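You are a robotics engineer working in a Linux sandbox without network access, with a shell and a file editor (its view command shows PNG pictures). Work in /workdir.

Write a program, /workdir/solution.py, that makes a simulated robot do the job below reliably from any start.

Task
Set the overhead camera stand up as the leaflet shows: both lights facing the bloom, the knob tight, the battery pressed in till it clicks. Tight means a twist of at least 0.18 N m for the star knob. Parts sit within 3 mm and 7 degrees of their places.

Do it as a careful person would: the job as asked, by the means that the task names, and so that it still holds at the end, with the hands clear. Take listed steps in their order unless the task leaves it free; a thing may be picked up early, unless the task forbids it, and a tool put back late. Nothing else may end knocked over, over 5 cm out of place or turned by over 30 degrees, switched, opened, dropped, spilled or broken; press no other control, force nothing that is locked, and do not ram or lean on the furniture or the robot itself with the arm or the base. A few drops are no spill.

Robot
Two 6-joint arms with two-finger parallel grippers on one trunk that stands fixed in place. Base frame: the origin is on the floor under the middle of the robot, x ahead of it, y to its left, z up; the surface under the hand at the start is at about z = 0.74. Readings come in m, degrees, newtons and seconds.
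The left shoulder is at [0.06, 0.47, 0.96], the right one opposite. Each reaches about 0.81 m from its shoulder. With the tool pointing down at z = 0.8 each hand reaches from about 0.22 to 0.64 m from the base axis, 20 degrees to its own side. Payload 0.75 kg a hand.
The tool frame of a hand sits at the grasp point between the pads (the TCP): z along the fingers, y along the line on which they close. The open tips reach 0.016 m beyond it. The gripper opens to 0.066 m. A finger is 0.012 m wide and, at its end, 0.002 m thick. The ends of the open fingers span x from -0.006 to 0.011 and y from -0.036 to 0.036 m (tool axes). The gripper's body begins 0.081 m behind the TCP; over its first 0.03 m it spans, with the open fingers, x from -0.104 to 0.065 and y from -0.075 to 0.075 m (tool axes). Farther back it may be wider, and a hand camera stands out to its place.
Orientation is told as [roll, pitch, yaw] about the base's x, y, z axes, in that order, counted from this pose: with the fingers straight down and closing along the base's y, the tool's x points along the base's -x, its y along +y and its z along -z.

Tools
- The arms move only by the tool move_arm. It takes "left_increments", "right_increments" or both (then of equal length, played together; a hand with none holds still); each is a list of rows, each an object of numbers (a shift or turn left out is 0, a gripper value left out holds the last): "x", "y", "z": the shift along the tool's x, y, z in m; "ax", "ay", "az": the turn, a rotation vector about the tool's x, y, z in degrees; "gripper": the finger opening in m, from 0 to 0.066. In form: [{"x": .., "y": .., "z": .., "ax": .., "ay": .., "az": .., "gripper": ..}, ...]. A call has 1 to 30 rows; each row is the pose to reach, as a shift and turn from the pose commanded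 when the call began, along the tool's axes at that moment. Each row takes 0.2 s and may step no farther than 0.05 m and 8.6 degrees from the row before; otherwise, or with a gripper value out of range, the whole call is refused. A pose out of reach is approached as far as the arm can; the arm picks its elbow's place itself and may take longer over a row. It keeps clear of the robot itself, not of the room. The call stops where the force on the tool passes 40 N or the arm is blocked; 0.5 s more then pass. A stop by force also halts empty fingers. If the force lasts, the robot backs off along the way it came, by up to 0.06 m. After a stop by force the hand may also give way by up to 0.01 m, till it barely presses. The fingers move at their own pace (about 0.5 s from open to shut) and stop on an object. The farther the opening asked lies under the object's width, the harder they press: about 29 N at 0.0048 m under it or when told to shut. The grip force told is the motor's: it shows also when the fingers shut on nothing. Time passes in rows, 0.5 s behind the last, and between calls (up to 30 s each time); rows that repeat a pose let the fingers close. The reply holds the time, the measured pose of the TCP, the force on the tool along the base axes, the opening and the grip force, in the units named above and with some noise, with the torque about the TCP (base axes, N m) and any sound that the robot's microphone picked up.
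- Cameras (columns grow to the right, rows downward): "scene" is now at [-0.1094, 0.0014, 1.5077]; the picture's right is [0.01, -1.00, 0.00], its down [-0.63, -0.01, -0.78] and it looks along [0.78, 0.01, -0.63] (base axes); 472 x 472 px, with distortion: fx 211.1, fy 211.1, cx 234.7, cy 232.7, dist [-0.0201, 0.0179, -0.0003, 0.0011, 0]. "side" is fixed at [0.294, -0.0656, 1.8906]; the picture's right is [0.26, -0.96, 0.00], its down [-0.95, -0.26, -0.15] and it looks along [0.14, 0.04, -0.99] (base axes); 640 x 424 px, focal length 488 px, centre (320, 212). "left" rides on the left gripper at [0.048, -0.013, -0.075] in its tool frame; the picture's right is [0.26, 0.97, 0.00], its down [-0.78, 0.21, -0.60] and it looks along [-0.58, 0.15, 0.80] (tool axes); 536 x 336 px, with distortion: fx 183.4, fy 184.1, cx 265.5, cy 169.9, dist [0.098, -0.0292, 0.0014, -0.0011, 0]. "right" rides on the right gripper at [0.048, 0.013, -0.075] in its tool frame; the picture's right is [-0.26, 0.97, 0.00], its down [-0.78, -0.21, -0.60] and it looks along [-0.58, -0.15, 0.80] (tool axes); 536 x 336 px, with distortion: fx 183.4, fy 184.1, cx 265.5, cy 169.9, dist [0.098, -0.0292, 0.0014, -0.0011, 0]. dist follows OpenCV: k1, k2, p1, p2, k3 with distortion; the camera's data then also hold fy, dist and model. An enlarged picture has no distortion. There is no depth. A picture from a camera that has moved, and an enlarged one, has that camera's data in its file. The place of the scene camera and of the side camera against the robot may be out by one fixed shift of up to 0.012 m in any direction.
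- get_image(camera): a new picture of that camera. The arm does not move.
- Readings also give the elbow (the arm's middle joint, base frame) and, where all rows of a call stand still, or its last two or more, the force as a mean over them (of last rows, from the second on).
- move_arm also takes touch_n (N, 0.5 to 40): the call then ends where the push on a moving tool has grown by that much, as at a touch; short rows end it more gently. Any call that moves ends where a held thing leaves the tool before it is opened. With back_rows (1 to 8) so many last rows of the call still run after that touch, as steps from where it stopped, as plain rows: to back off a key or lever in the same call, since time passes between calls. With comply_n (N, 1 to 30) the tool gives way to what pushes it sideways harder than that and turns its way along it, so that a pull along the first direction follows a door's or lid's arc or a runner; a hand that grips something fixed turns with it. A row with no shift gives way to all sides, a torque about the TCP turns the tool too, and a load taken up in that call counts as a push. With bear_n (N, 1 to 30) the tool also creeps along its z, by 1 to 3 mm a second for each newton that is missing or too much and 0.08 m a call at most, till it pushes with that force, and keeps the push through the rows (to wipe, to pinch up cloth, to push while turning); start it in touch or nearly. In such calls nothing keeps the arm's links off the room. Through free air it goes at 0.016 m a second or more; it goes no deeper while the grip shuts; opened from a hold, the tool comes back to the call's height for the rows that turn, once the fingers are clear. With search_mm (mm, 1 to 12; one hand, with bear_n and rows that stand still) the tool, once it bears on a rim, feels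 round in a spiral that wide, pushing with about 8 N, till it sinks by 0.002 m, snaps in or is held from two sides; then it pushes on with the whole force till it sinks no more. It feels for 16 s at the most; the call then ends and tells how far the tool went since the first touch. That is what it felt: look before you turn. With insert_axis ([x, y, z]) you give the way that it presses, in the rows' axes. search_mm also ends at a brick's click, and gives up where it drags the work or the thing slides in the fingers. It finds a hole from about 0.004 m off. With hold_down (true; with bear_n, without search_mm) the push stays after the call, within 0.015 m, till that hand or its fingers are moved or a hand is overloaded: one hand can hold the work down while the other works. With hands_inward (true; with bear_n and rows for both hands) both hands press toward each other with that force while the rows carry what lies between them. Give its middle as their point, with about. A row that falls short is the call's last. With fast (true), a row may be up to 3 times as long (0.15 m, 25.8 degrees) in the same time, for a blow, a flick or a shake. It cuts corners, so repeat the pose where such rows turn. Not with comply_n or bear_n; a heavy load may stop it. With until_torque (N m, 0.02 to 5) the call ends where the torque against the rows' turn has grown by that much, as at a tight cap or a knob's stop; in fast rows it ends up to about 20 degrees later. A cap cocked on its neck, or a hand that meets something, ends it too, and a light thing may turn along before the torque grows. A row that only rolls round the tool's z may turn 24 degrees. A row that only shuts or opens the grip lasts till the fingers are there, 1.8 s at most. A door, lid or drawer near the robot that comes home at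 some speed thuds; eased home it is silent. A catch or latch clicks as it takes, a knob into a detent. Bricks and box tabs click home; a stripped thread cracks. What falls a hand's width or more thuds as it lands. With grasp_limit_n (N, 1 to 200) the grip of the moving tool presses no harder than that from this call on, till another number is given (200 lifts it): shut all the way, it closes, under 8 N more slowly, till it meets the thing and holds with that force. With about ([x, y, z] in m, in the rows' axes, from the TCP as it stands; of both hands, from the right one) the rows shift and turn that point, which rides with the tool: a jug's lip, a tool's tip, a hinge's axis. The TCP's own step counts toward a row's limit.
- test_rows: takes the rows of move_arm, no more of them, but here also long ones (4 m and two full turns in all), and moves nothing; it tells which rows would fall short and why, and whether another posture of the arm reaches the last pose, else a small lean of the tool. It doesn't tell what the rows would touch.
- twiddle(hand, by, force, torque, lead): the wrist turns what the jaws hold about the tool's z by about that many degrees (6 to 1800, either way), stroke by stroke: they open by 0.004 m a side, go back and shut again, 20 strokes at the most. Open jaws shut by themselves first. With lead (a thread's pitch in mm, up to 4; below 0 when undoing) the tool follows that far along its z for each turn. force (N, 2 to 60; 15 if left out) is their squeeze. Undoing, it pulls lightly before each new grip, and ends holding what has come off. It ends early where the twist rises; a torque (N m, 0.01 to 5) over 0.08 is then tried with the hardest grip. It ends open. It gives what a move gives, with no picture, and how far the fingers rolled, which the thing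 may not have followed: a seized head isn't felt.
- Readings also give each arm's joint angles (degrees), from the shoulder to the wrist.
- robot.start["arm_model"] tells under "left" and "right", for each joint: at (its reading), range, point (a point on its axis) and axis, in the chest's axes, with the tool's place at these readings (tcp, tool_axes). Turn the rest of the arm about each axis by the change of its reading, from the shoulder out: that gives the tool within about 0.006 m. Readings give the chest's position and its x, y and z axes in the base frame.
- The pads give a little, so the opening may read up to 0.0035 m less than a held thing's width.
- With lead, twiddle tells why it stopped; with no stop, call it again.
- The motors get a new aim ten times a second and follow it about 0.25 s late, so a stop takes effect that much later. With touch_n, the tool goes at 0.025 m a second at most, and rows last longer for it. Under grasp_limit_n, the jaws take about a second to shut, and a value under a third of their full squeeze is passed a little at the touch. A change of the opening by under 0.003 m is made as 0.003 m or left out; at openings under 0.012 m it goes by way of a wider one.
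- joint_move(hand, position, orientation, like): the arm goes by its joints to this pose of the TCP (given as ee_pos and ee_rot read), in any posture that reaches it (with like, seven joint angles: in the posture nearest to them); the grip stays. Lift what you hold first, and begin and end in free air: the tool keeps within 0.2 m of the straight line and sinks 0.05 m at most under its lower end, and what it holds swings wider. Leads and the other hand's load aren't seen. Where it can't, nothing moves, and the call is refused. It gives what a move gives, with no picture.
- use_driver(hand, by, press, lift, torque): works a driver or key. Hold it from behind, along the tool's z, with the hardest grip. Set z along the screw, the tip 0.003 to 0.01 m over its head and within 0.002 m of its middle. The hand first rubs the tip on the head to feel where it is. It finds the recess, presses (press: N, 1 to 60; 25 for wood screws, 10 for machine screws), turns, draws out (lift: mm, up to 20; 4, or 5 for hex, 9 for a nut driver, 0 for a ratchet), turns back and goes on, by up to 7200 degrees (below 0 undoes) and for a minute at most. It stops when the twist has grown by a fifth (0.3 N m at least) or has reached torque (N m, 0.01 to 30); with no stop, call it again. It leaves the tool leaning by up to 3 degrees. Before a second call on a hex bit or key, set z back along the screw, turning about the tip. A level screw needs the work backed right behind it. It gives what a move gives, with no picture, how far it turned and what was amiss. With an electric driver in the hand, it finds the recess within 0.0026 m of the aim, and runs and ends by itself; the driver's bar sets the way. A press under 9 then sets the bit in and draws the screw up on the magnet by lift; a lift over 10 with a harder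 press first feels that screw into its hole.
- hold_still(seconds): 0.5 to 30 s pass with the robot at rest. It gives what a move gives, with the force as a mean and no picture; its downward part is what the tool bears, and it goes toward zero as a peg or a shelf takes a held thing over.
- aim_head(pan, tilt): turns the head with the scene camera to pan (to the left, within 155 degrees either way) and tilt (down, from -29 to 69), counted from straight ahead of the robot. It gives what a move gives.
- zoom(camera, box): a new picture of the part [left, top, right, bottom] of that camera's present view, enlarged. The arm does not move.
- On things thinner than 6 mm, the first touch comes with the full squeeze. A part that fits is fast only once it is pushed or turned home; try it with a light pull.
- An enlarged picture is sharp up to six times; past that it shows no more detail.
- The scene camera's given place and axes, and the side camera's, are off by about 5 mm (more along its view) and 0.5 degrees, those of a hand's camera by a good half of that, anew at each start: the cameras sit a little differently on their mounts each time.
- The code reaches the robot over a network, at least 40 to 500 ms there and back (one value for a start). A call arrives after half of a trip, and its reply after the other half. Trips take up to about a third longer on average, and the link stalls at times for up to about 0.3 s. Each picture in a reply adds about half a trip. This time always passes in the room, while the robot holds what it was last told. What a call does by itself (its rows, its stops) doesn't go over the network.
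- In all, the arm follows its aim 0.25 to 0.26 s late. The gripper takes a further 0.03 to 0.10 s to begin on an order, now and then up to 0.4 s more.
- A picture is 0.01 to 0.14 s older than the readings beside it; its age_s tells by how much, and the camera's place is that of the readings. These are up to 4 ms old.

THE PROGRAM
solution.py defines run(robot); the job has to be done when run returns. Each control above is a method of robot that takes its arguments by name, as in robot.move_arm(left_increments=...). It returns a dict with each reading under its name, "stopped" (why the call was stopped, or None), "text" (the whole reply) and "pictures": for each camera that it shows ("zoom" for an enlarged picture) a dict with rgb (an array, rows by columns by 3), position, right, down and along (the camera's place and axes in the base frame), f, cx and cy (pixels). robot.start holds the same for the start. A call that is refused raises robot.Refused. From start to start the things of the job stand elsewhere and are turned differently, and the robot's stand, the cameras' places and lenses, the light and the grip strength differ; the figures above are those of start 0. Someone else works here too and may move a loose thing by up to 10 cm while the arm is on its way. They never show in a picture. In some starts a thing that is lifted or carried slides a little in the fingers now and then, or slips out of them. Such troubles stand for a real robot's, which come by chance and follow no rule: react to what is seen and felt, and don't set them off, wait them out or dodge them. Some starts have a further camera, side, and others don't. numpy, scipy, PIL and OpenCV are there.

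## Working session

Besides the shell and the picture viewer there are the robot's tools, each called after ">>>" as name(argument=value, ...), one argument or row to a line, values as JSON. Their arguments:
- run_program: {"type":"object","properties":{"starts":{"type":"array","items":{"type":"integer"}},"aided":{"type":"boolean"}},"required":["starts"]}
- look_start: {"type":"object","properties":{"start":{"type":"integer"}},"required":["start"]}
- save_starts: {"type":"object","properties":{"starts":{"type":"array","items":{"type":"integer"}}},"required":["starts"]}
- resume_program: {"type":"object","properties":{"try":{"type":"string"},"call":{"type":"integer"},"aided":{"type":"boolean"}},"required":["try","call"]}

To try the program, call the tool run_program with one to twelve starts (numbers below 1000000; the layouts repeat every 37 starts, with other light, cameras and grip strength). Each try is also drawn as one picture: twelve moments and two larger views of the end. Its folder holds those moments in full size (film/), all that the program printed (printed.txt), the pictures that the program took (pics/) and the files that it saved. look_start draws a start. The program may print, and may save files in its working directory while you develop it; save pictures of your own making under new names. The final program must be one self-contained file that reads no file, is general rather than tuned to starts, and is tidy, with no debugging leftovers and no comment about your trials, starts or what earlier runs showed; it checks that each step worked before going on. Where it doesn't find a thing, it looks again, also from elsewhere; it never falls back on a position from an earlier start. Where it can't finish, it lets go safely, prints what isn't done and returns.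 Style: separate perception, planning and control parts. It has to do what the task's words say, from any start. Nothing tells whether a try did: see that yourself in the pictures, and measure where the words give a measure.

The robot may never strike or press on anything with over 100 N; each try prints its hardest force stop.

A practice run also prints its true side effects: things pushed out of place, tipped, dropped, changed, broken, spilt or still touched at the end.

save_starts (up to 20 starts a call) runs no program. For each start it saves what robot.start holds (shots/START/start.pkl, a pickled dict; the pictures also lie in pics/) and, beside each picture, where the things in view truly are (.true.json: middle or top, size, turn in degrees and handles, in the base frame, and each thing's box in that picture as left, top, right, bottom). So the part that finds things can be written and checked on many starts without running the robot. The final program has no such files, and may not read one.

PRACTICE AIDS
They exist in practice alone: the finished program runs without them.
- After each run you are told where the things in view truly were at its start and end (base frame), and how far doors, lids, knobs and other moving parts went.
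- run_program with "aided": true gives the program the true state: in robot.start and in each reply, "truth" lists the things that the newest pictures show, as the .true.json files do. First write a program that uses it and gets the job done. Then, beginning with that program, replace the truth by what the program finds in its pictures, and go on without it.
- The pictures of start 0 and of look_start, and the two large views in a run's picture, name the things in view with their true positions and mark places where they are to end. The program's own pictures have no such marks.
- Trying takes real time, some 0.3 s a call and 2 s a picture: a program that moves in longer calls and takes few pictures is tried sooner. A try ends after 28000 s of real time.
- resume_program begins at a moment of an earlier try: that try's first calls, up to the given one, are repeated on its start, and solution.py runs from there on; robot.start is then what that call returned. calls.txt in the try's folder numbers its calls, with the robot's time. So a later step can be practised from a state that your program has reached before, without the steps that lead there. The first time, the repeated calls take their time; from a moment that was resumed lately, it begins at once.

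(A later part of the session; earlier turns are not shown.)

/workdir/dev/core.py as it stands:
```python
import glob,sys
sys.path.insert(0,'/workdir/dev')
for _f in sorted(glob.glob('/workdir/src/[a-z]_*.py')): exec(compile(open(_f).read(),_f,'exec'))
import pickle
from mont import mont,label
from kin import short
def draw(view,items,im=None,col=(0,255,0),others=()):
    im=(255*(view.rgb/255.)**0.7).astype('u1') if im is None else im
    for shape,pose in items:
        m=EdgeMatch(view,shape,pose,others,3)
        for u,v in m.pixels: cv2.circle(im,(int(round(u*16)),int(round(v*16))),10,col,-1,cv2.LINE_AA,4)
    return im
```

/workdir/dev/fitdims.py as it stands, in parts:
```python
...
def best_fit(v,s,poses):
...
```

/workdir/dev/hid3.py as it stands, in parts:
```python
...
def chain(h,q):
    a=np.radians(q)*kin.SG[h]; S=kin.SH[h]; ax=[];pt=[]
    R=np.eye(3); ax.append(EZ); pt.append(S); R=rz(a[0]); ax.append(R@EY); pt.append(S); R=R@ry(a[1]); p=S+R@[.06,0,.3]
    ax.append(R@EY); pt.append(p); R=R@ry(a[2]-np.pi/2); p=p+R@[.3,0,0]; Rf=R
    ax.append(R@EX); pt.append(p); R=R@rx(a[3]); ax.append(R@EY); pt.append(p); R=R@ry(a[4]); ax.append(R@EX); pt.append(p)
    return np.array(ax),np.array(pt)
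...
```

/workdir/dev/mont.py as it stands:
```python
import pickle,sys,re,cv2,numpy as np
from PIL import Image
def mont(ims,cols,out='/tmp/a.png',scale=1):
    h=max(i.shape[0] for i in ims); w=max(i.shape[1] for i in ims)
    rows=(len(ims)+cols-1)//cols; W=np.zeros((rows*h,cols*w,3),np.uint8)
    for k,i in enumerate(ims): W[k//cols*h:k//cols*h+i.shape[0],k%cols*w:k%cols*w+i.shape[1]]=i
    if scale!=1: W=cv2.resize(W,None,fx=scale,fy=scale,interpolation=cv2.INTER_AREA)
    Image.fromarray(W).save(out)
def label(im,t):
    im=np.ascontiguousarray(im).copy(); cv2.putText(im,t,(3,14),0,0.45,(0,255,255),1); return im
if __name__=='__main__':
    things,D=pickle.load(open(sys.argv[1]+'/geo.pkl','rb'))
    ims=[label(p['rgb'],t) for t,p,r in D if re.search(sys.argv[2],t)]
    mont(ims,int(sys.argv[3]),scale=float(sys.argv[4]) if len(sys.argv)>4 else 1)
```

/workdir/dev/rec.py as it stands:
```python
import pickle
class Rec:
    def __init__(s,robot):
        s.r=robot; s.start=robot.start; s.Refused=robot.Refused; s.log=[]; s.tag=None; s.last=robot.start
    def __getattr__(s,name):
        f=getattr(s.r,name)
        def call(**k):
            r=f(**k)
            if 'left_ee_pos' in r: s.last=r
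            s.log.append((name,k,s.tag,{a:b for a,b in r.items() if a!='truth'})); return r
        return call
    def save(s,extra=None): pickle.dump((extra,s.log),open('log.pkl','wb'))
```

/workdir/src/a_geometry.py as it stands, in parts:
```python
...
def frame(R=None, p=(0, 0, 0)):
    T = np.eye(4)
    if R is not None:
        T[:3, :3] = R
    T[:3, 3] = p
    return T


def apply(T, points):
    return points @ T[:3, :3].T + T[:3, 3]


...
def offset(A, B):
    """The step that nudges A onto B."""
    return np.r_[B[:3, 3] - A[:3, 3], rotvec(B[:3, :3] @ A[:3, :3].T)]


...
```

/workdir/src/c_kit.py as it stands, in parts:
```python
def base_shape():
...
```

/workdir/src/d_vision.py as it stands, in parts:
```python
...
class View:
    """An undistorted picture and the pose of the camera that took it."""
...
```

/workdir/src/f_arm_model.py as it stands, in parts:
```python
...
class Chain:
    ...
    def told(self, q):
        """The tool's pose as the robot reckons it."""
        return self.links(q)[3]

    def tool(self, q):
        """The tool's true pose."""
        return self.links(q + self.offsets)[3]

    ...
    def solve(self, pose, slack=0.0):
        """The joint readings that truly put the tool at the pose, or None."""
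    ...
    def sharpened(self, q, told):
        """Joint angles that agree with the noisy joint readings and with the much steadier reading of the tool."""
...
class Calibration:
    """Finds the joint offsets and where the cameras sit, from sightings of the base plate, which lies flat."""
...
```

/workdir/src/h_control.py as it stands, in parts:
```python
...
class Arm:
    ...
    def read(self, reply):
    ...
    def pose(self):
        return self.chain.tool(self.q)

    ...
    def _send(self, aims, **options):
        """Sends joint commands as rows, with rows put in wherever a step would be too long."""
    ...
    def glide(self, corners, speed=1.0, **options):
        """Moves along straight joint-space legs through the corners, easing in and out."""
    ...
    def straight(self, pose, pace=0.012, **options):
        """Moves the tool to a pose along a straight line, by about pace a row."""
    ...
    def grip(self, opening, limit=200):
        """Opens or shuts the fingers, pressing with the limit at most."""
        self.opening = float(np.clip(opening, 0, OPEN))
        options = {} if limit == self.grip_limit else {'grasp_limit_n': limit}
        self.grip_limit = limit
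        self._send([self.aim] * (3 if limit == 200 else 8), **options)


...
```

View /tmp/a.png

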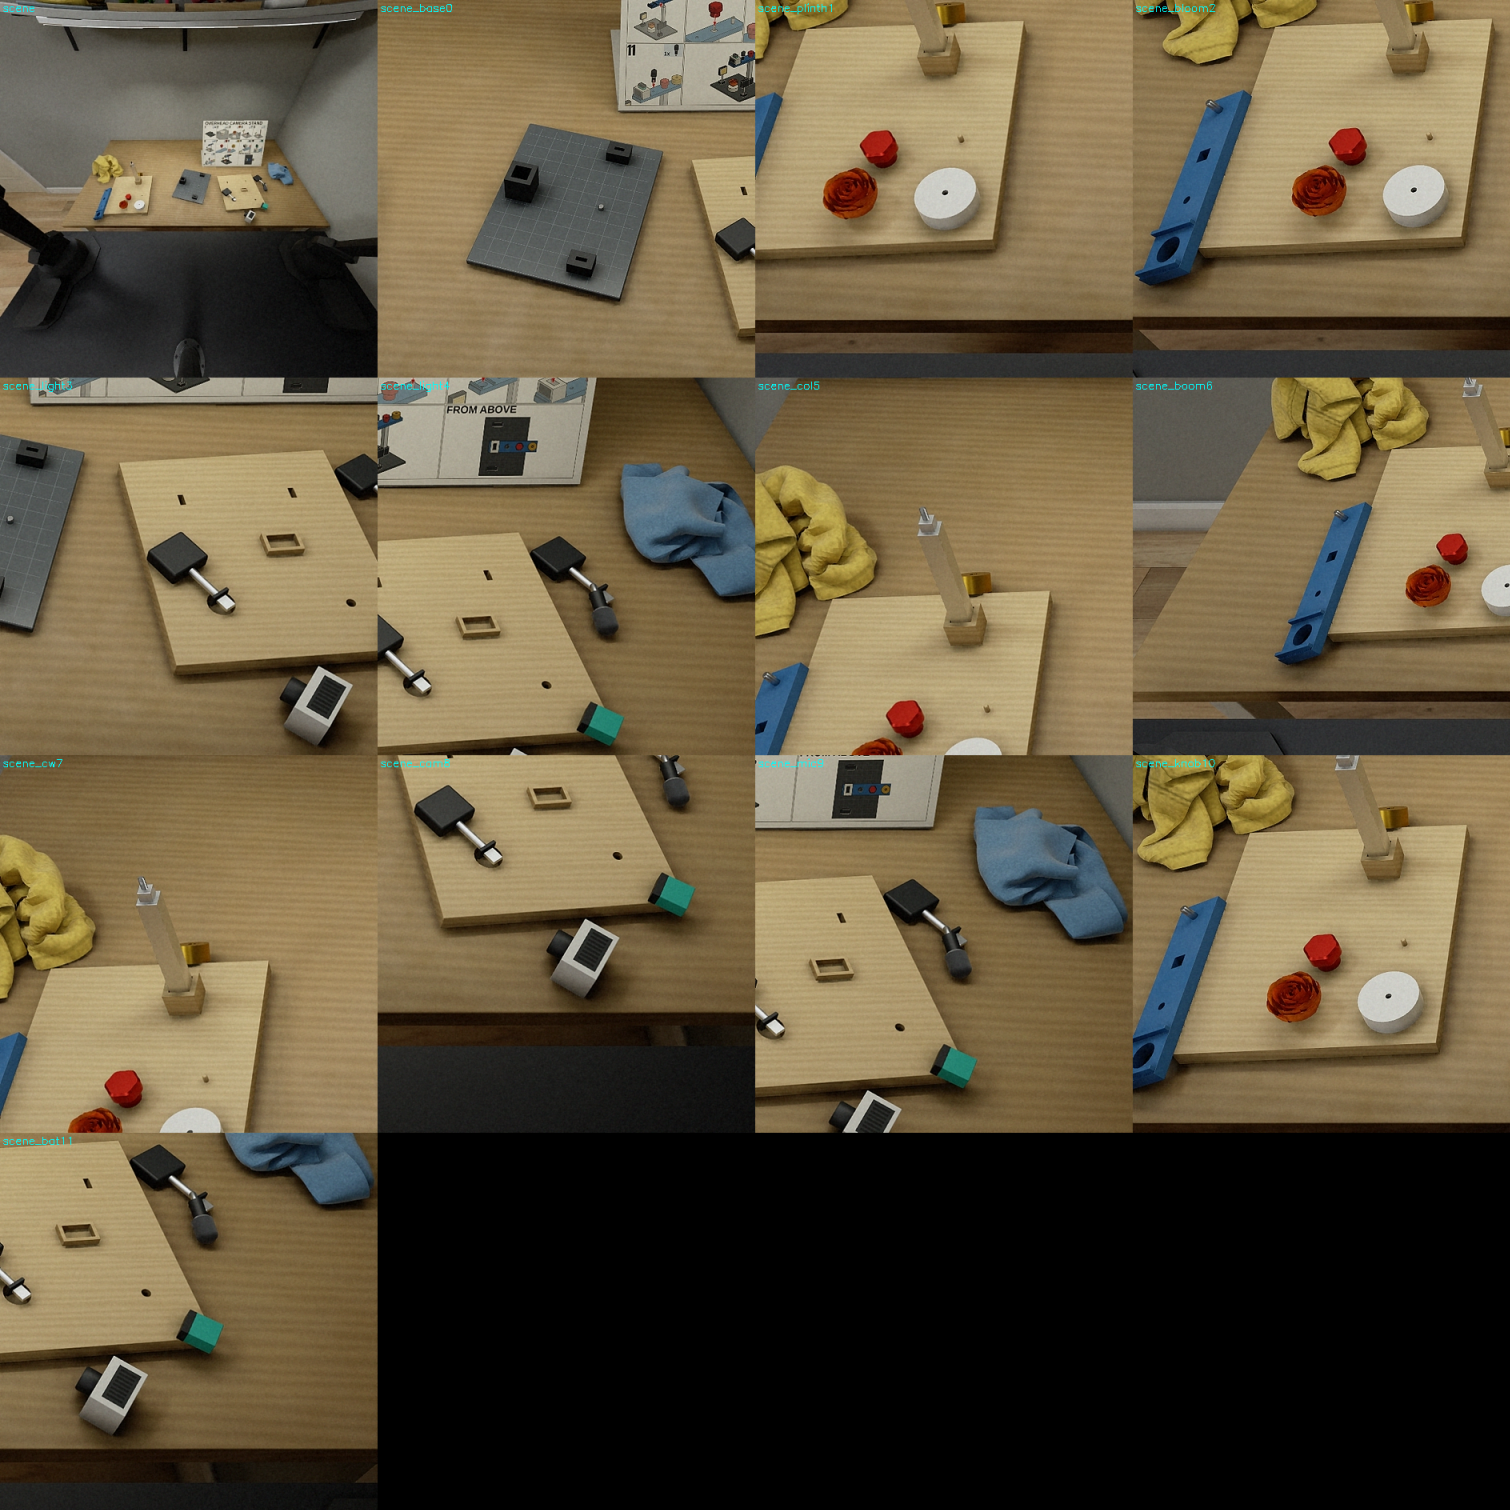

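View /workdir/runs/003_start0/z_leaf.png

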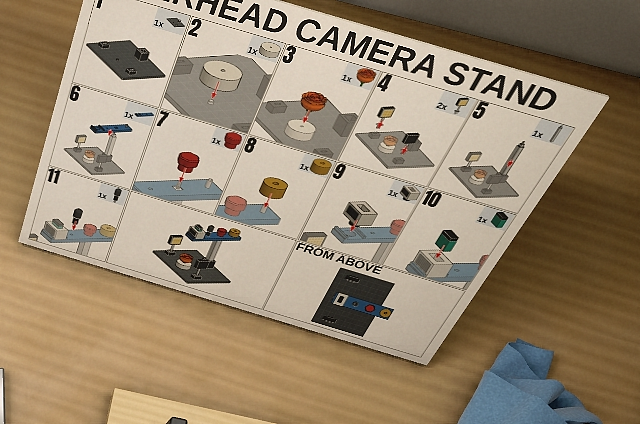

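```bash
cd /workdir && cat > solution.py <<'E'
import sys; sys.path.insert(0,'/workdir/dev')
from core import *
from rec import Rec
np.set_printoptions(precision=2,suppress=True,linewidth=200)
import fitdims
def run(robot):
    robot=Rec(robot); out={}
    try: go(robot,out)
    finally: robot.save(out)
def go(robot,out):
    rng=np.random.default_rng(2); log=open('log.txt','w')
    def P(*a): print(*a,file=log,flush=True)
    arms={h:Arm(robot,h) for h in HANDS}
    base=[t for t in robot.start['truth'] if 'base' in t['name']][0]; c=np.array(base['centre']); B=frame(rz(base['yaw']*DEG),[*c[:2],TABLE]); S=base_shape()
    cal=Calibration({h:a.chain for h,a in arms.items()},B)
    park={'left':frame(DOWNWARD,[0.25,0.55,1.15]),'right':frame(DOWNWARD,[0.25,-0.5,1.15])}
    def goto(h,M): return arms[h].glide([arms[h].chain.solve(M)])
    def shot(h,X,k):
        a=arms[h]; p=robot.start['pictures'][h]; l=apply(inv(a.pose@a.chain.mount),X); u,v=p['cx']+p['f']*l[0]/l[2],p['cy']+p['f']*l[1]/l[2]
        w,hh=536/k/2,336/k/2; u=np.clip(u,w,536-w); v=np.clip(v,hh,336-hh)
        V=View.of(robot.zoom(camera=h,box=[u-w,v-hh,u+w,v+hh])['pictures']['zoom'])
        q=a.chain.sharpened(a.q,V.pose@inv(a.chain.told_mount)); V.pose=a.chain.tool(q)@a.chain.mount; return V,q
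    for h in HANDS: goto(h,park[h])
    for h in HANDS:
        n=0
        while n<8:
            R=rz(rng.uniform(-3,3))@ry(rng.uniform(-1.0,0.7))@rx(rng.uniform(-.4,.4))@DOWNWARD
            p=c-R@np.array([rng.uniform(-0.02,0.02),0,rng.uniform(0.24,0.3)]); M=frame(R,p)
            if p[2]<1.0 or arms[h].chain.solve(M) is None: continue
            n+=1; ok=goto(h,M)
            V,q=shot(h,c,2); f=fitdims.best_fit(V,S,[cal.base_pose])
            if f.support>0.6: cal.add(h,q,V,f)
        goto(h,park[h])
    out['cal']=(cal.values,)
    L,Rr=arms['left'],arms['right']; out['grip']=[]
    # step response, joint by joint
    goto('left',frame(DOWNWARD,[0.36,0.06,1.0])); L.straight(frame(DOWNWARD,[0.36,0.06,0.97])); out['steps']=[]
    def rec(tag): out['steps'].append((tag,L.reply['t'],L.aim.copy(),L.q.copy(),L.chain.told(L.q),L.force.copy()))
    rec('start')
    for i in range(3): L.read(robot.hold_still(seconds=5)); rec('hold')
    for j,(st,n) in enumerate(((0.06,10),(0.3,13),(0.15,12),(0.1,9),(0.1,10))):
        for s in (1,-1,1):
            for i in range(n):
                L._send([L.aim+s*st*DEG*np.eye(6)[j]]*2); rec((j,s))
        L.read(robot.hold_still(seconds=10)); rec('hold')
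    # gripper pictures
    Mr=None
    for tilt,yaw,x,z in itertools.product((60,50,70,40),(np.pi/2,-np.pi/2),(0.30,0.34),(1.0,1.04)):
        M=frame(rx(tilt*DEG)@rz(yaw)@DOWNWARD,[x,-0.12,z])
        if Rr.chain.solve(M) is not None and M[2,0]>0: Mr=M; break
    P('Mr',Mr)
    goto('right',Mr)
    for yaw in (0,-45,-90,-135,-180,45,90):
        M=frame(rz(yaw*DEG)@DOWNWARD,[0.30,0.10,0.96])
        if L.chain.solve(M) is None: continue
        goto('left',M); L.straight(M)
        for X,k in ((apply(M,np.array([0,0,-0.03])),3.5),(apply(M,np.array([0,0,-0.13])),1.6)):
            V,q=shot('right',X,k); out['grip'].append((yaw,k,V.rgb,V.f,V.centre+0.5,inv(L.pose)@V.pose,L.gap))
    for g in (0.066,0.04,0.02,0.0):
        L.grip(g); V,q=shot('left',L.pose[:3,3],2); out['grip'].append(('own',g,V.rgb,V.f,V.centre+0.5,L.chain.mount,L.gap))
    for yaw in (0,-90):
        M=frame(rz(yaw*DEG)@DOWNWARD,[0.30,0.10,0.96]); goto('left',M); L.straight(M)
        V,q=shot('right',apply(M,np.array([0,0,-0.03])),3.5); out['grip'].append((yaw,'shut',V.rgb,V.f,V.centre+0.5,inv(L.pose)@V.pose,L.gap))
    L.grip(0.066); goto('left',park['left'])
    for tl,tr in ((-60,60),(-45,45)):
        A=frame(rx(tl*DEG)@rz(np.pi/2)@DOWNWARD,[0.36,0.0,0.93]); Bq=frame(rx(tr*DEG)@DOWNWARD,[0.36,0.0,0.93])
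        if L.chain.solve(A) is None: A=A@frame(rz(np.pi))
        if Rr.chain.solve(Bq) is None: Bq=Bq@frame(rz(np.pi))
        back=lambda M,d: M@frame(None,[0,0,-d])
        goto('right',back(Bq,0.1)); goto('left',back(A,0.1)); L.grip(0.035); Rr.grip(0.045); L.straight(back(A,0.005)); L.straight(back(A,0.005))
        for d in (0.07,0.05,0.03,0.02,0.01):
            ok=Rr.straight(back(Bq,d)); P(d,ok,offset(Rr.pose,back(Bq,d))*[1e3,1e3,1e3,57,57,57],Rr.force,Rr.reply['stopped'],Rr.reply['text'].split('head pan')[1][20:])
        V,q=shot('right',A[:3,3],1.5); out['grip'].append(('ho',tl,V.rgb,V.f,V.centre+0.5,V.pose,0))
        Rr.straight(back(Bq,0.1)); L.straight(back(A,0.1))
E
```

```text
(no output)
```

>>> run_program(
  starts=[9],
  aided=true,
)

```text
start 9: the program ran to its end; ended at 460 s after 287 calls; force stops 0; side effects: none; picture: runs/011_start9/film.png
truly, at the start (base frame, m): camera stand base middle [0.409, 0.078, 0.762], turned 176.0 degrees; turntable plinth middle [0.311, 0.321, 0.768], turned -88.0 degrees; sample bloom middle [0.307, 0.406, 0.769], turned -88.0 degrees; mini panel light middle [0.505, -0.169, 0.791], turned -88.0 degrees; mini panel light middle [0.44, -0.415, 0.748], turned 143.0 degrees; square column middle [0.489, 0.363, 0.845], turned -88.0 degrees; boom arm middle [0.402, 0.48, 0.772], turned -88.0 degrees; counterweight middle [0.441, 0.295, 0.768], turned -40.0 degrees; cube camera middle [0.334, -0.414, 0.763], turned 174.0 degrees; microphone middle [0.389, -0.124, 0.769], turned -89.0 degrees; star knob middle [0.409, 0.541, 0.753], turned 109.0 degrees; camera battery middle [0.494, -0.333, 0.765], turned 39.0 degrees; stand parts board middle [0.407, 0.4, 0.764], turned -88.0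 degrees; camera gear board middle [0.437, -0.232, 0.753], turned -88.0 degrees
truly, at the end (base frame, m): camera stand base middle [0.409, 0.078, 0.762], turned 176.0 degrees; turntable plinth middle [0.311, 0.321, 0.768], turned -88.0 degrees; sample bloom middle [0.307, 0.406, 0.769], turned -88.0 degrees; mini panel light middle [0.505, -0.169, 0.791], turned -88.0 degrees; mini panel light middle [0.44, -0.415, 0.748], turned 143.0 degrees; square column middle [0.489, 0.363, 0.845], turned -88.0 degrees; boom arm middle [0.402, 0.48, 0.772], turned -88.0 degrees; counterweight middle [0.441, 0.295, 0.768], turned -40.0 degrees; cube camera middle [0.334, -0.414, 0.763], turned 174.0 degrees; microphone middle [0.389, -0.124, 0.769], turned -89.0 degrees; star knob middle [0.409, 0.541, 0.753], turned 109.0 degrees; camera battery middle [0.494, -0.333, 0.765], turned 39.0 degrees; camera gear board middle [0.437, -0.232, 0.753], turned -88.0 degrees; stand parts board middle [0.407, 0.4, 0.764], turned -88.0 degrees; camera stand leaflet middle [0.747, -0.195, 0.873], turned -98.0 degrees
```

```bash
cd /workdir && cat runs/011_start9/log.txt | cut -c1-300; cat > /tmp/s.py <<'E'
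import sys; sys.path.insert(0,'/workdir/dev')
from core import *
np.set_printoptions(precision=2,suppress=True,linewidth=220)
out,log=pickle.load(open('/workdir/runs/011_start9/log.pkl','rb'))
S=out['steps']
for s in S[:4]: print(s[0],s[1],(s[3]-s[2])/DEG,s[4][:3,3]*1e3)
import itertools
prev=S[3]
for tag,g in itertools.groupby(S[4:],key=lambda s:s[0]):
    g=list(g)
    if tag=='hold': print('hold',(g[0][3]-prev[3])/DEG)
    else:
        j=tag[0]; print(tag,'dq',np.array([(s[3][j]-prev[3][j])/DEG for s in g]),'lag',((g[-1][3]-g[-1][2])/DEG), 'dt',round(g[1][1]-g[0][1],2))
    prev=g[-1]
ims=[label((255*(g[2]/255.)**0.55).astype('u1'),str(g[:2])) for g in out['grip']]
mont(ims,4,scale=0.8)
E
python3 /tmp/s.py
```

```text
Mr [[-0.    1.    0.    0.3 ]
 [ 0.5   0.    0.87 -0.12]
 [ 0.87  0.   -0.5   1.  ]
 [ 0.    0.    0.    1.  ]]
0.07 True [ 0.13 -0.25 -0.37  0.12  0.3  -0.37] [-5.5 -6.2  0.1] None 
0.05 True [0.58 0.2  0.02 0.26 0.17 0.06] [-5.7 -6.1  0.8] None 
0.03 True [-0.5  -0.27  0.29 -0.11 -0.15  0.02] [-5.6 -6.3  1.1] None 
0.02 True [ 0.21  0.24 -0.36  0.02  0.12  0.09] [-6.2 -6.6  0.9] None 
0.01 True [0.19 0.18 0.65 0.14 0.18 0.06] [-6.1 -6.8  1.5] None 
0.07 True [ 1.   -0.54 -1.62 -0.07 -0.14 -0.36] [-6.7 -5.8 -0.9] None 
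0.05 True [ 0.4  -0.17  0.83 -0.3   0.03 -0.17] [-4.9 -6.6  0.5] None 
0.03 True [ 0.24 -0.41 -0.39  0.04  0.42 -0.31] [-5.6 -7.   0.4] None 
0.02 True [-0.29 -0.43 -0.31  0.27  0.1   0.17] [-6.6 -7.3  0.2] None 
0.01 True [-0.52 -0.31 -1.72 -0.5  -0.76  0.85] [-3.4 -3.4  0.9] None 
start 118.9 [ 0.01  2.02 -0.84  0.42  0.45 -0.39] [363.21  53.59 976.01]
hold 124.5 [ 0.06  1.88 -0.74  0.2   0.5  -0.12] [362.6   53.89 976.7 ]
hold 130.1 [ 0.06  1.73 -0.7   0.14  0.51 -0.11] [362.3  54.  977.8]
hold 135.7 [ 0.03  1.58 -0.6   0.16  0.43 -0.13] [362.1   53.99 978.6 ]
(0, 1) dq [-0.    0.02  0.03  0.06  0.14  0.15  0.13  0.14  0.16  0.27] lag [-0.3   1.42 -0.56  0.21  0.27 -0.16] dt 1.0
(0, -1) dq [-0.02 -0.02 -0.01 -0.01 -0.01 -0.02 -0.01 -0.02 -0.15 -0.16] lag [ 0.14  1.18 -0.31  0.15  0.18 -0.02] dt 0.9
(0, 1) dq [-0.01 -0.01 -0.04 -0.04  0.05  0.08  0.13  0.1   0.21  0.25] lag [-0.21  1.04 -0.57  0.15  0.59 -0.13] dt 1.0
hold [ 0.05 -0.04 -0.27  0.04  0.04 -0.03]
(1, 1) dq [0.01 0.09 0.05 0.05 0.43 0.45 1.12 1.29 1.33 1.94 1.97 2.37 2.36] lag [-0.08 -0.54 -0.34  0.17  0.14 -0.15] dt 1.0
(1, -1) dq [ 0.21  0.18  0.26  0.26  0.21  0.21  0.21  0.18  0.15 -0.26 -0.48 -0.86 -1.14] lag [-0.07  2.22 -0.76  0.4   0.64 -0.17] dt 1.0
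(1, 1) dq [-0.1  -0.07 -0.02 -0.06 -0.05 -0.06 -0.05  0.12  0.4   0.69  0.79  1.48  1.5 ] lag [-0.04 -0.19 -0.58  0.18  0.36 -0.12] dt 1.0
hold [ 0.02  0.2   0.01 -0.02 -0.08  0.01]
(2, 1) dq [0.03 0.37 0.42 0.41 0.42 0.7  1.01 1.06 1.13 1.21 1.16 1.27] lag [-0.    0.12 -1.1   0.11  0.56 -0.13] dt 1.0
(2, -1) dq [ 0.05  0.06  0.07  0.02 -0.5  -0.53 -0.68 -0.73 -0.87 -1.04 -1.06 -1.13] lag [-0.    0.33 -0.43  0.12  0.48 -0.2 ] dt 1.0
(2, 1) dq [ 0.01 -0.17 -0.2  -0.17  0.16  0.15  0.63  0.64  0.75  0.9   1.09  1.52] lag [-0.02  0.35 -0.71  0.27  0.31 -0.09] dt 1.0
hold [-0.02  0.    0.27 -0.02 -0.11 -0.03]
(3, 1) dq [ 0.   -0.   -0.08  0.14  0.14  0.2   0.34  0.34  0.34] lag [ 0.04  0.45 -0.52 -0.31  0.27 -0.07] dt 1.0
(3, -1) dq [ 0.    0.    0.    0.   -0.03  0.05 -0.01 -0.01 -0.01] lag [-0.05  0.43 -0.73  0.58  0.51 -0.15] dt 1.1
(3, 1) dq [-0.   -0.   -0.   -0.    0.    0.    0.14  0.14  0.14] lag [-0.    0.49 -0.71 -0.18  0.47 -0.12] dt 1.0
hold [ 0.06  0.1  -0.   -0.   -0.11 -0.05]
(4, 1) dq [ 0.   -0.01  0.06  0.23  0.21  0.2   0.92  0.95  0.97  0.94] lag [ 0.01  0.6  -0.82  0.18  0.31 -0.2 ] dt 1.0
(4, -1) dq [-0.05 -0.07 -0.04 -0.04 -0.47 -0.49 -0.5  -0.47 -0.39 -0.7 ] lag [-0.01  0.63 -0.87  0.16  0.6  -0.16] dt 1.0
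(4, 1) dq [-0.   -0.01 -0.01 -0.04 -0.03 -0.01  0.01 -0.02  0.72  0.76] lag [ 0.03  0.64 -0.64  0.15  0.36 -0.08] dt 1.0
hold [-0.06  0.04 -0.08  0.07 -0.   -0.06]
```

View /tmp/a.png

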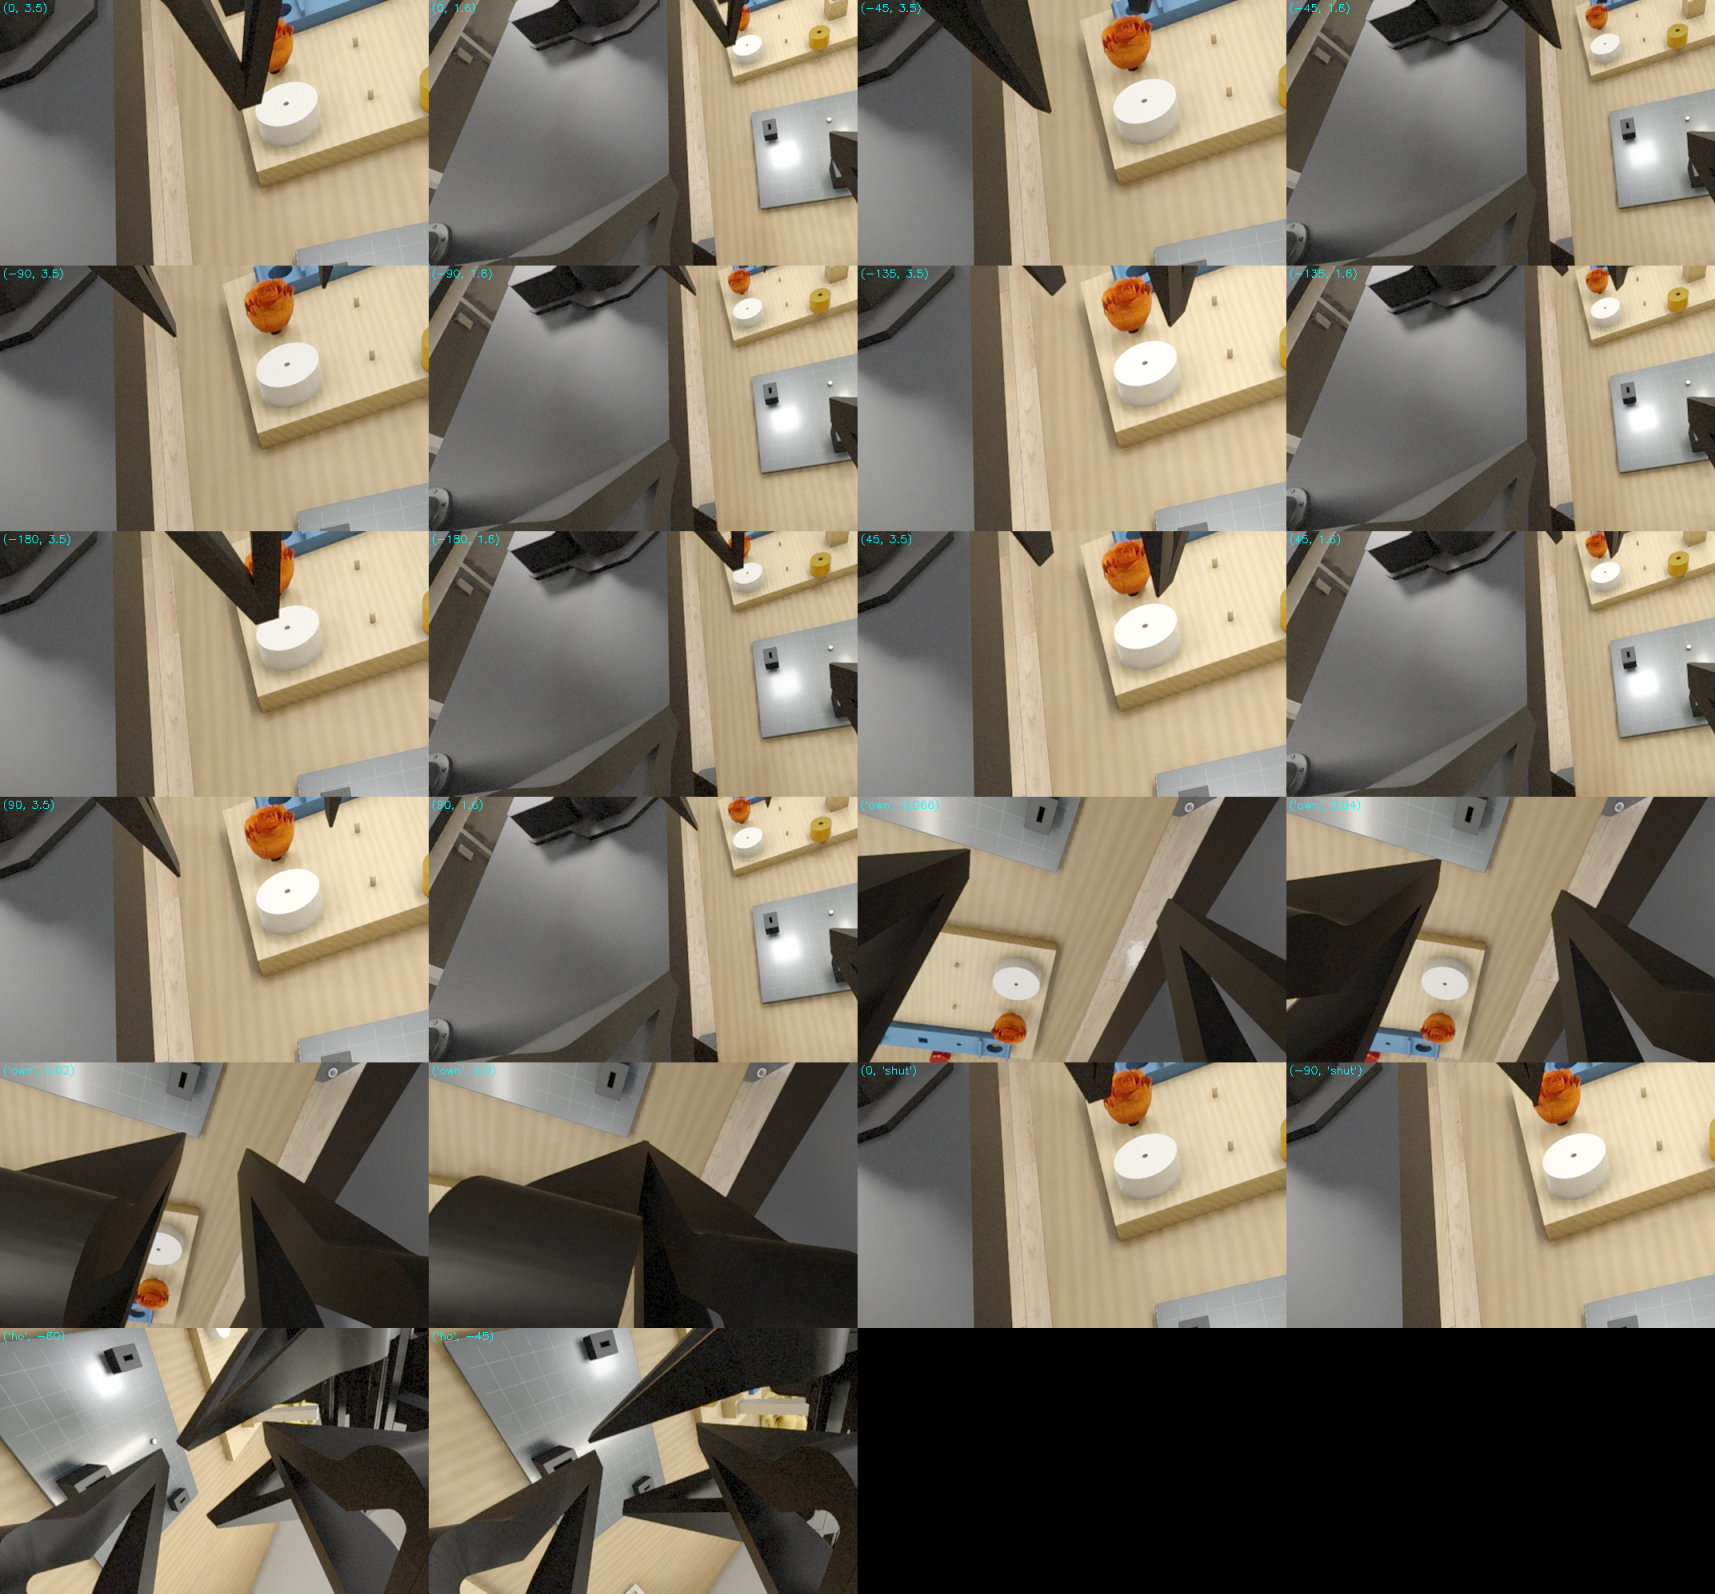

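```bash
cd /workdir && cat > /tmp/s.py <<'E'
import sys; sys.path.insert(0,'/workdir/dev')
from core import *
import matplotlib; matplotlib.use('Agg'); import matplotlib.pyplot as plt
out,log=pickle.load(open('/workdir/runs/011_start9/log.pkl','rb'))
S=out['steps']; t=np.array([s[1] for s in S]); A=np.array([s[2] for s in S])/DEG; Q=np.array([s[3] for s in S])/DEG
raw={r['t']:np.delete(r['left_joint angles'],2)*np.array([-1,1,1,-1,1,-1]) for n,k,tag,r in log if 'left_joint angles' in r}
Rw=np.array([raw[x] for x in t])
fig,ax=plt.subplots(6,1,figsize=(16,12),sharex=True)
for j in range(6): ax[j].plot(t,A[:,j]-A[0,j],'k-'); ax[j].plot(t,Q[:,j]-A[0,j],'r.-'); ax[j].plot(t,Rw[:,j]-A[0,j],'g.',ms=3); ax[j].grid()
plt.tight_layout(); plt.savefig('/tmp/a.png',dpi=85)
E
python3 /tmp/s.py
```

```text
Traceback (most recent call last):
  File "/tmp/s.py", line 3, in <module>
    import matplotlib; matplotlib.use('Agg'); import matplotlib.pyplot as plt
    ^^^^^^^^^^^^^^^^^
ModuleNotFoundError: No module named 'matplotlib'
```

View /tmp/a.png

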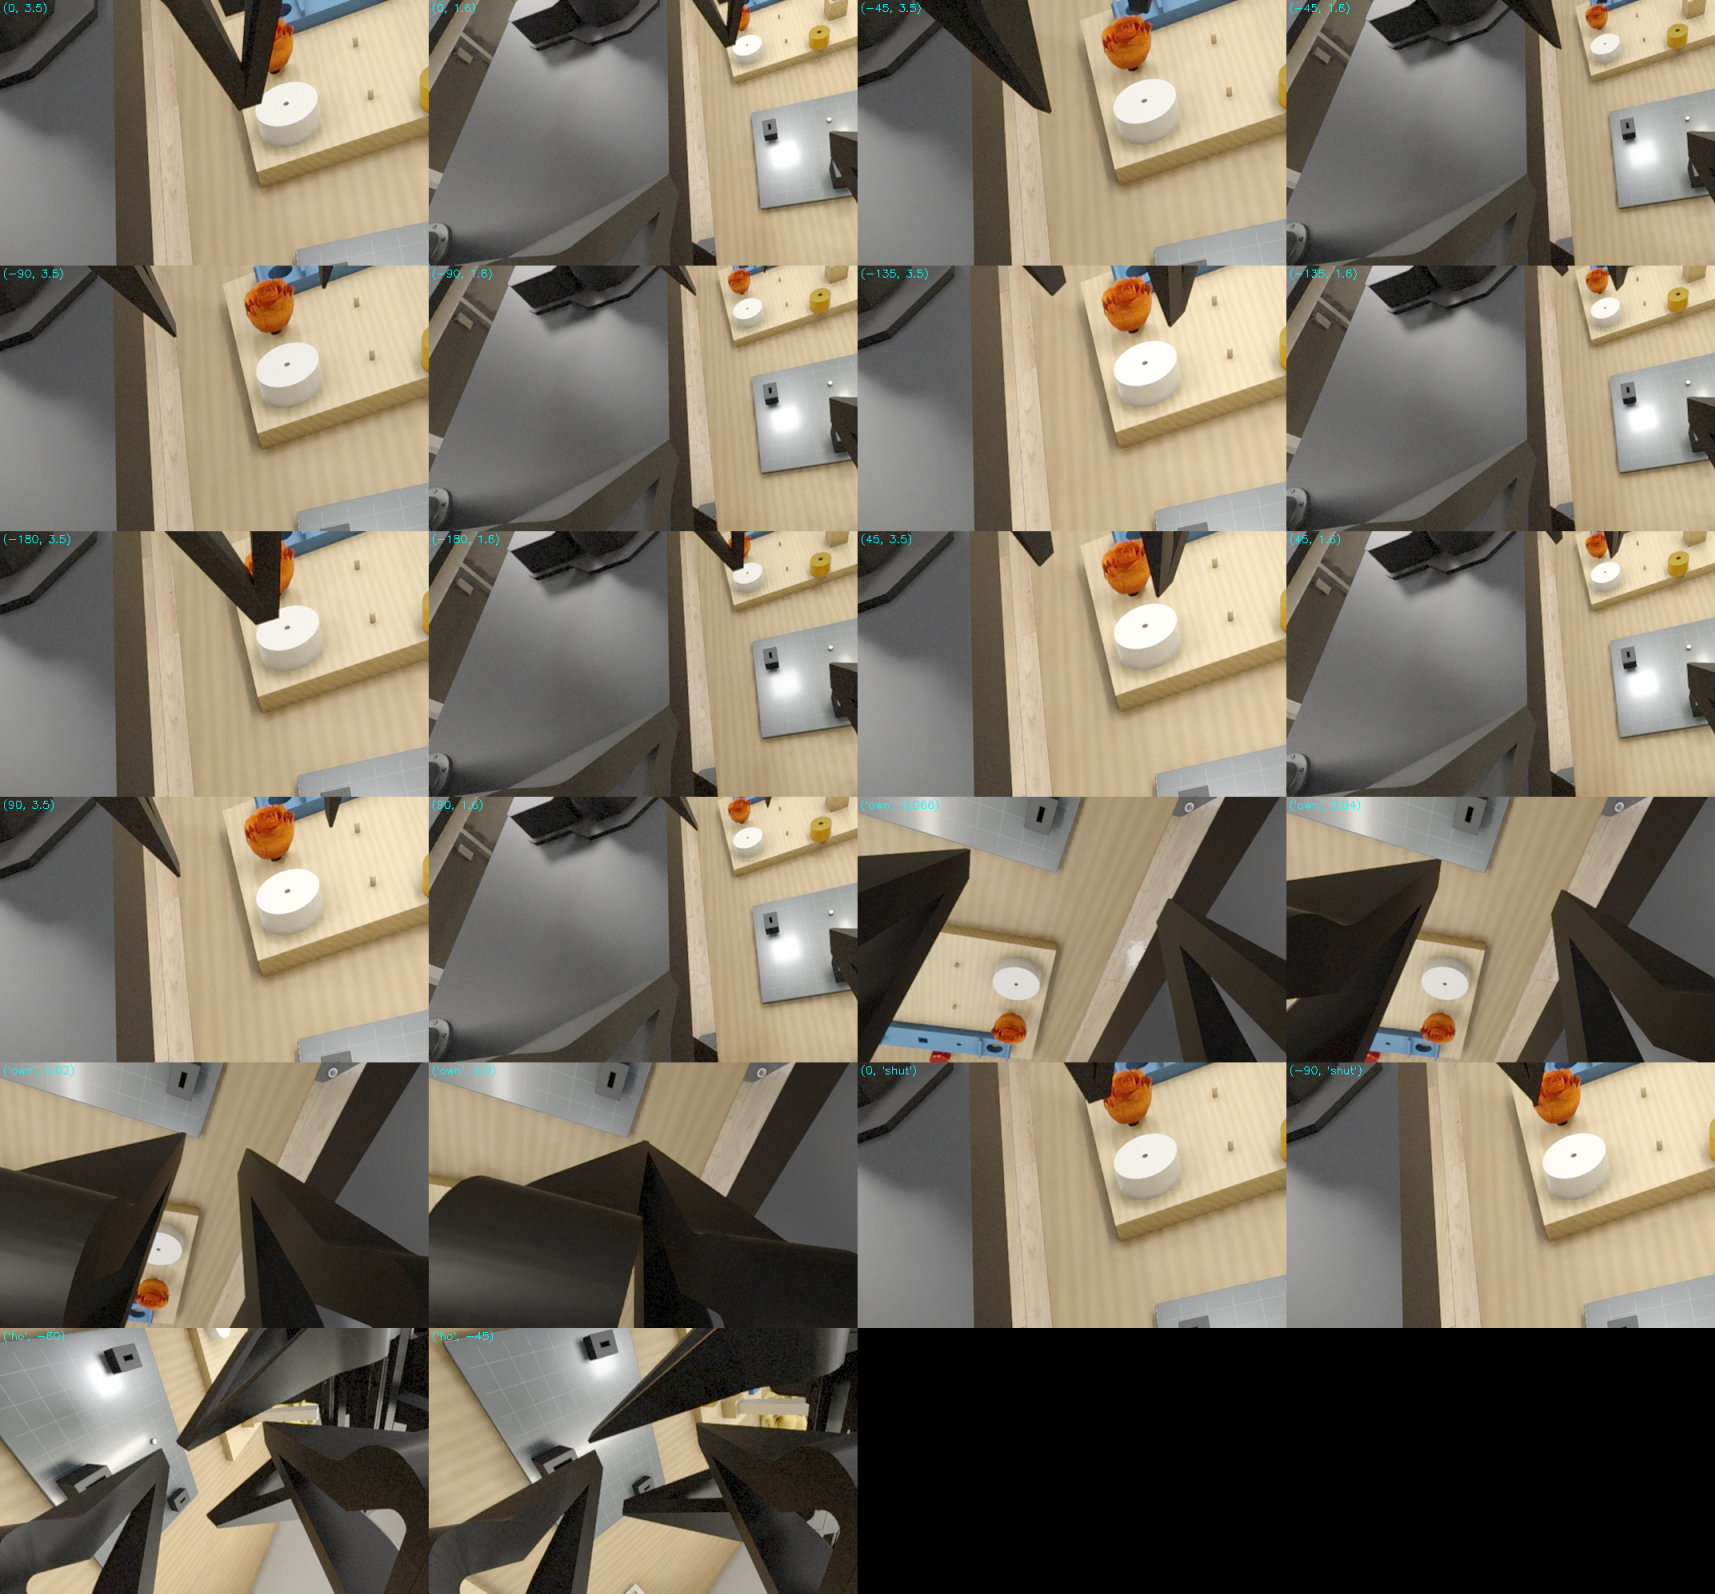

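```bash
cd /workdir && cat >> dev/mont.py <<'E'
def plot(t,panels,out='/tmp/a.png',w=1300,h=150):
    ims=[]; t=np.asarray(t,float)
    for ys in panels:
        im=np.full((h,w,3),255,'u1'); lo=min(np.min(y) for y in ys); hi=max(np.max(y) for y in ys)+1e-9
        for y,c in zip(ys,((0,0,0),(220,0,0),(0,160,0),(0,0,220))):
            p=np.c_[(t-t[0])/(t[-1]-t[0])*(w-1),(hi-np.asarray(y))/(hi-lo)*(h-10)+5].astype(np.int32); cv2.polylines(im,[p],False,c,1,cv2.LINE_AA)
        cv2.putText(im,'%.2f..%.2f'%(lo,hi),(3,12),0,0.45,(0,0,200),1); im[-1]=128; ims.append(im)
    Image.fromarray(np.vstack(ims)).save(out)
E
sed -i 's/from mont import mont,label/from mont import mont,label,plot/' dev/core.py
python3 - <<'E'
import re
s=open('/tmp/s.py').read().split('\n')
s=[l for l in s if 'matplotlib' not in l and not l.startswith(('fig','for j','plt'))]
s.append("plot(t,[[A[:,j]-A[0,j],Q[:,j]-A[0,j],Rw[:,j]-A[0,j]] for j in range(6)])")
open('/tmp/s.py','w').write('\n'.join(s))
E
python3 /tmp/s.py && echo ok
```

```text
ok
```

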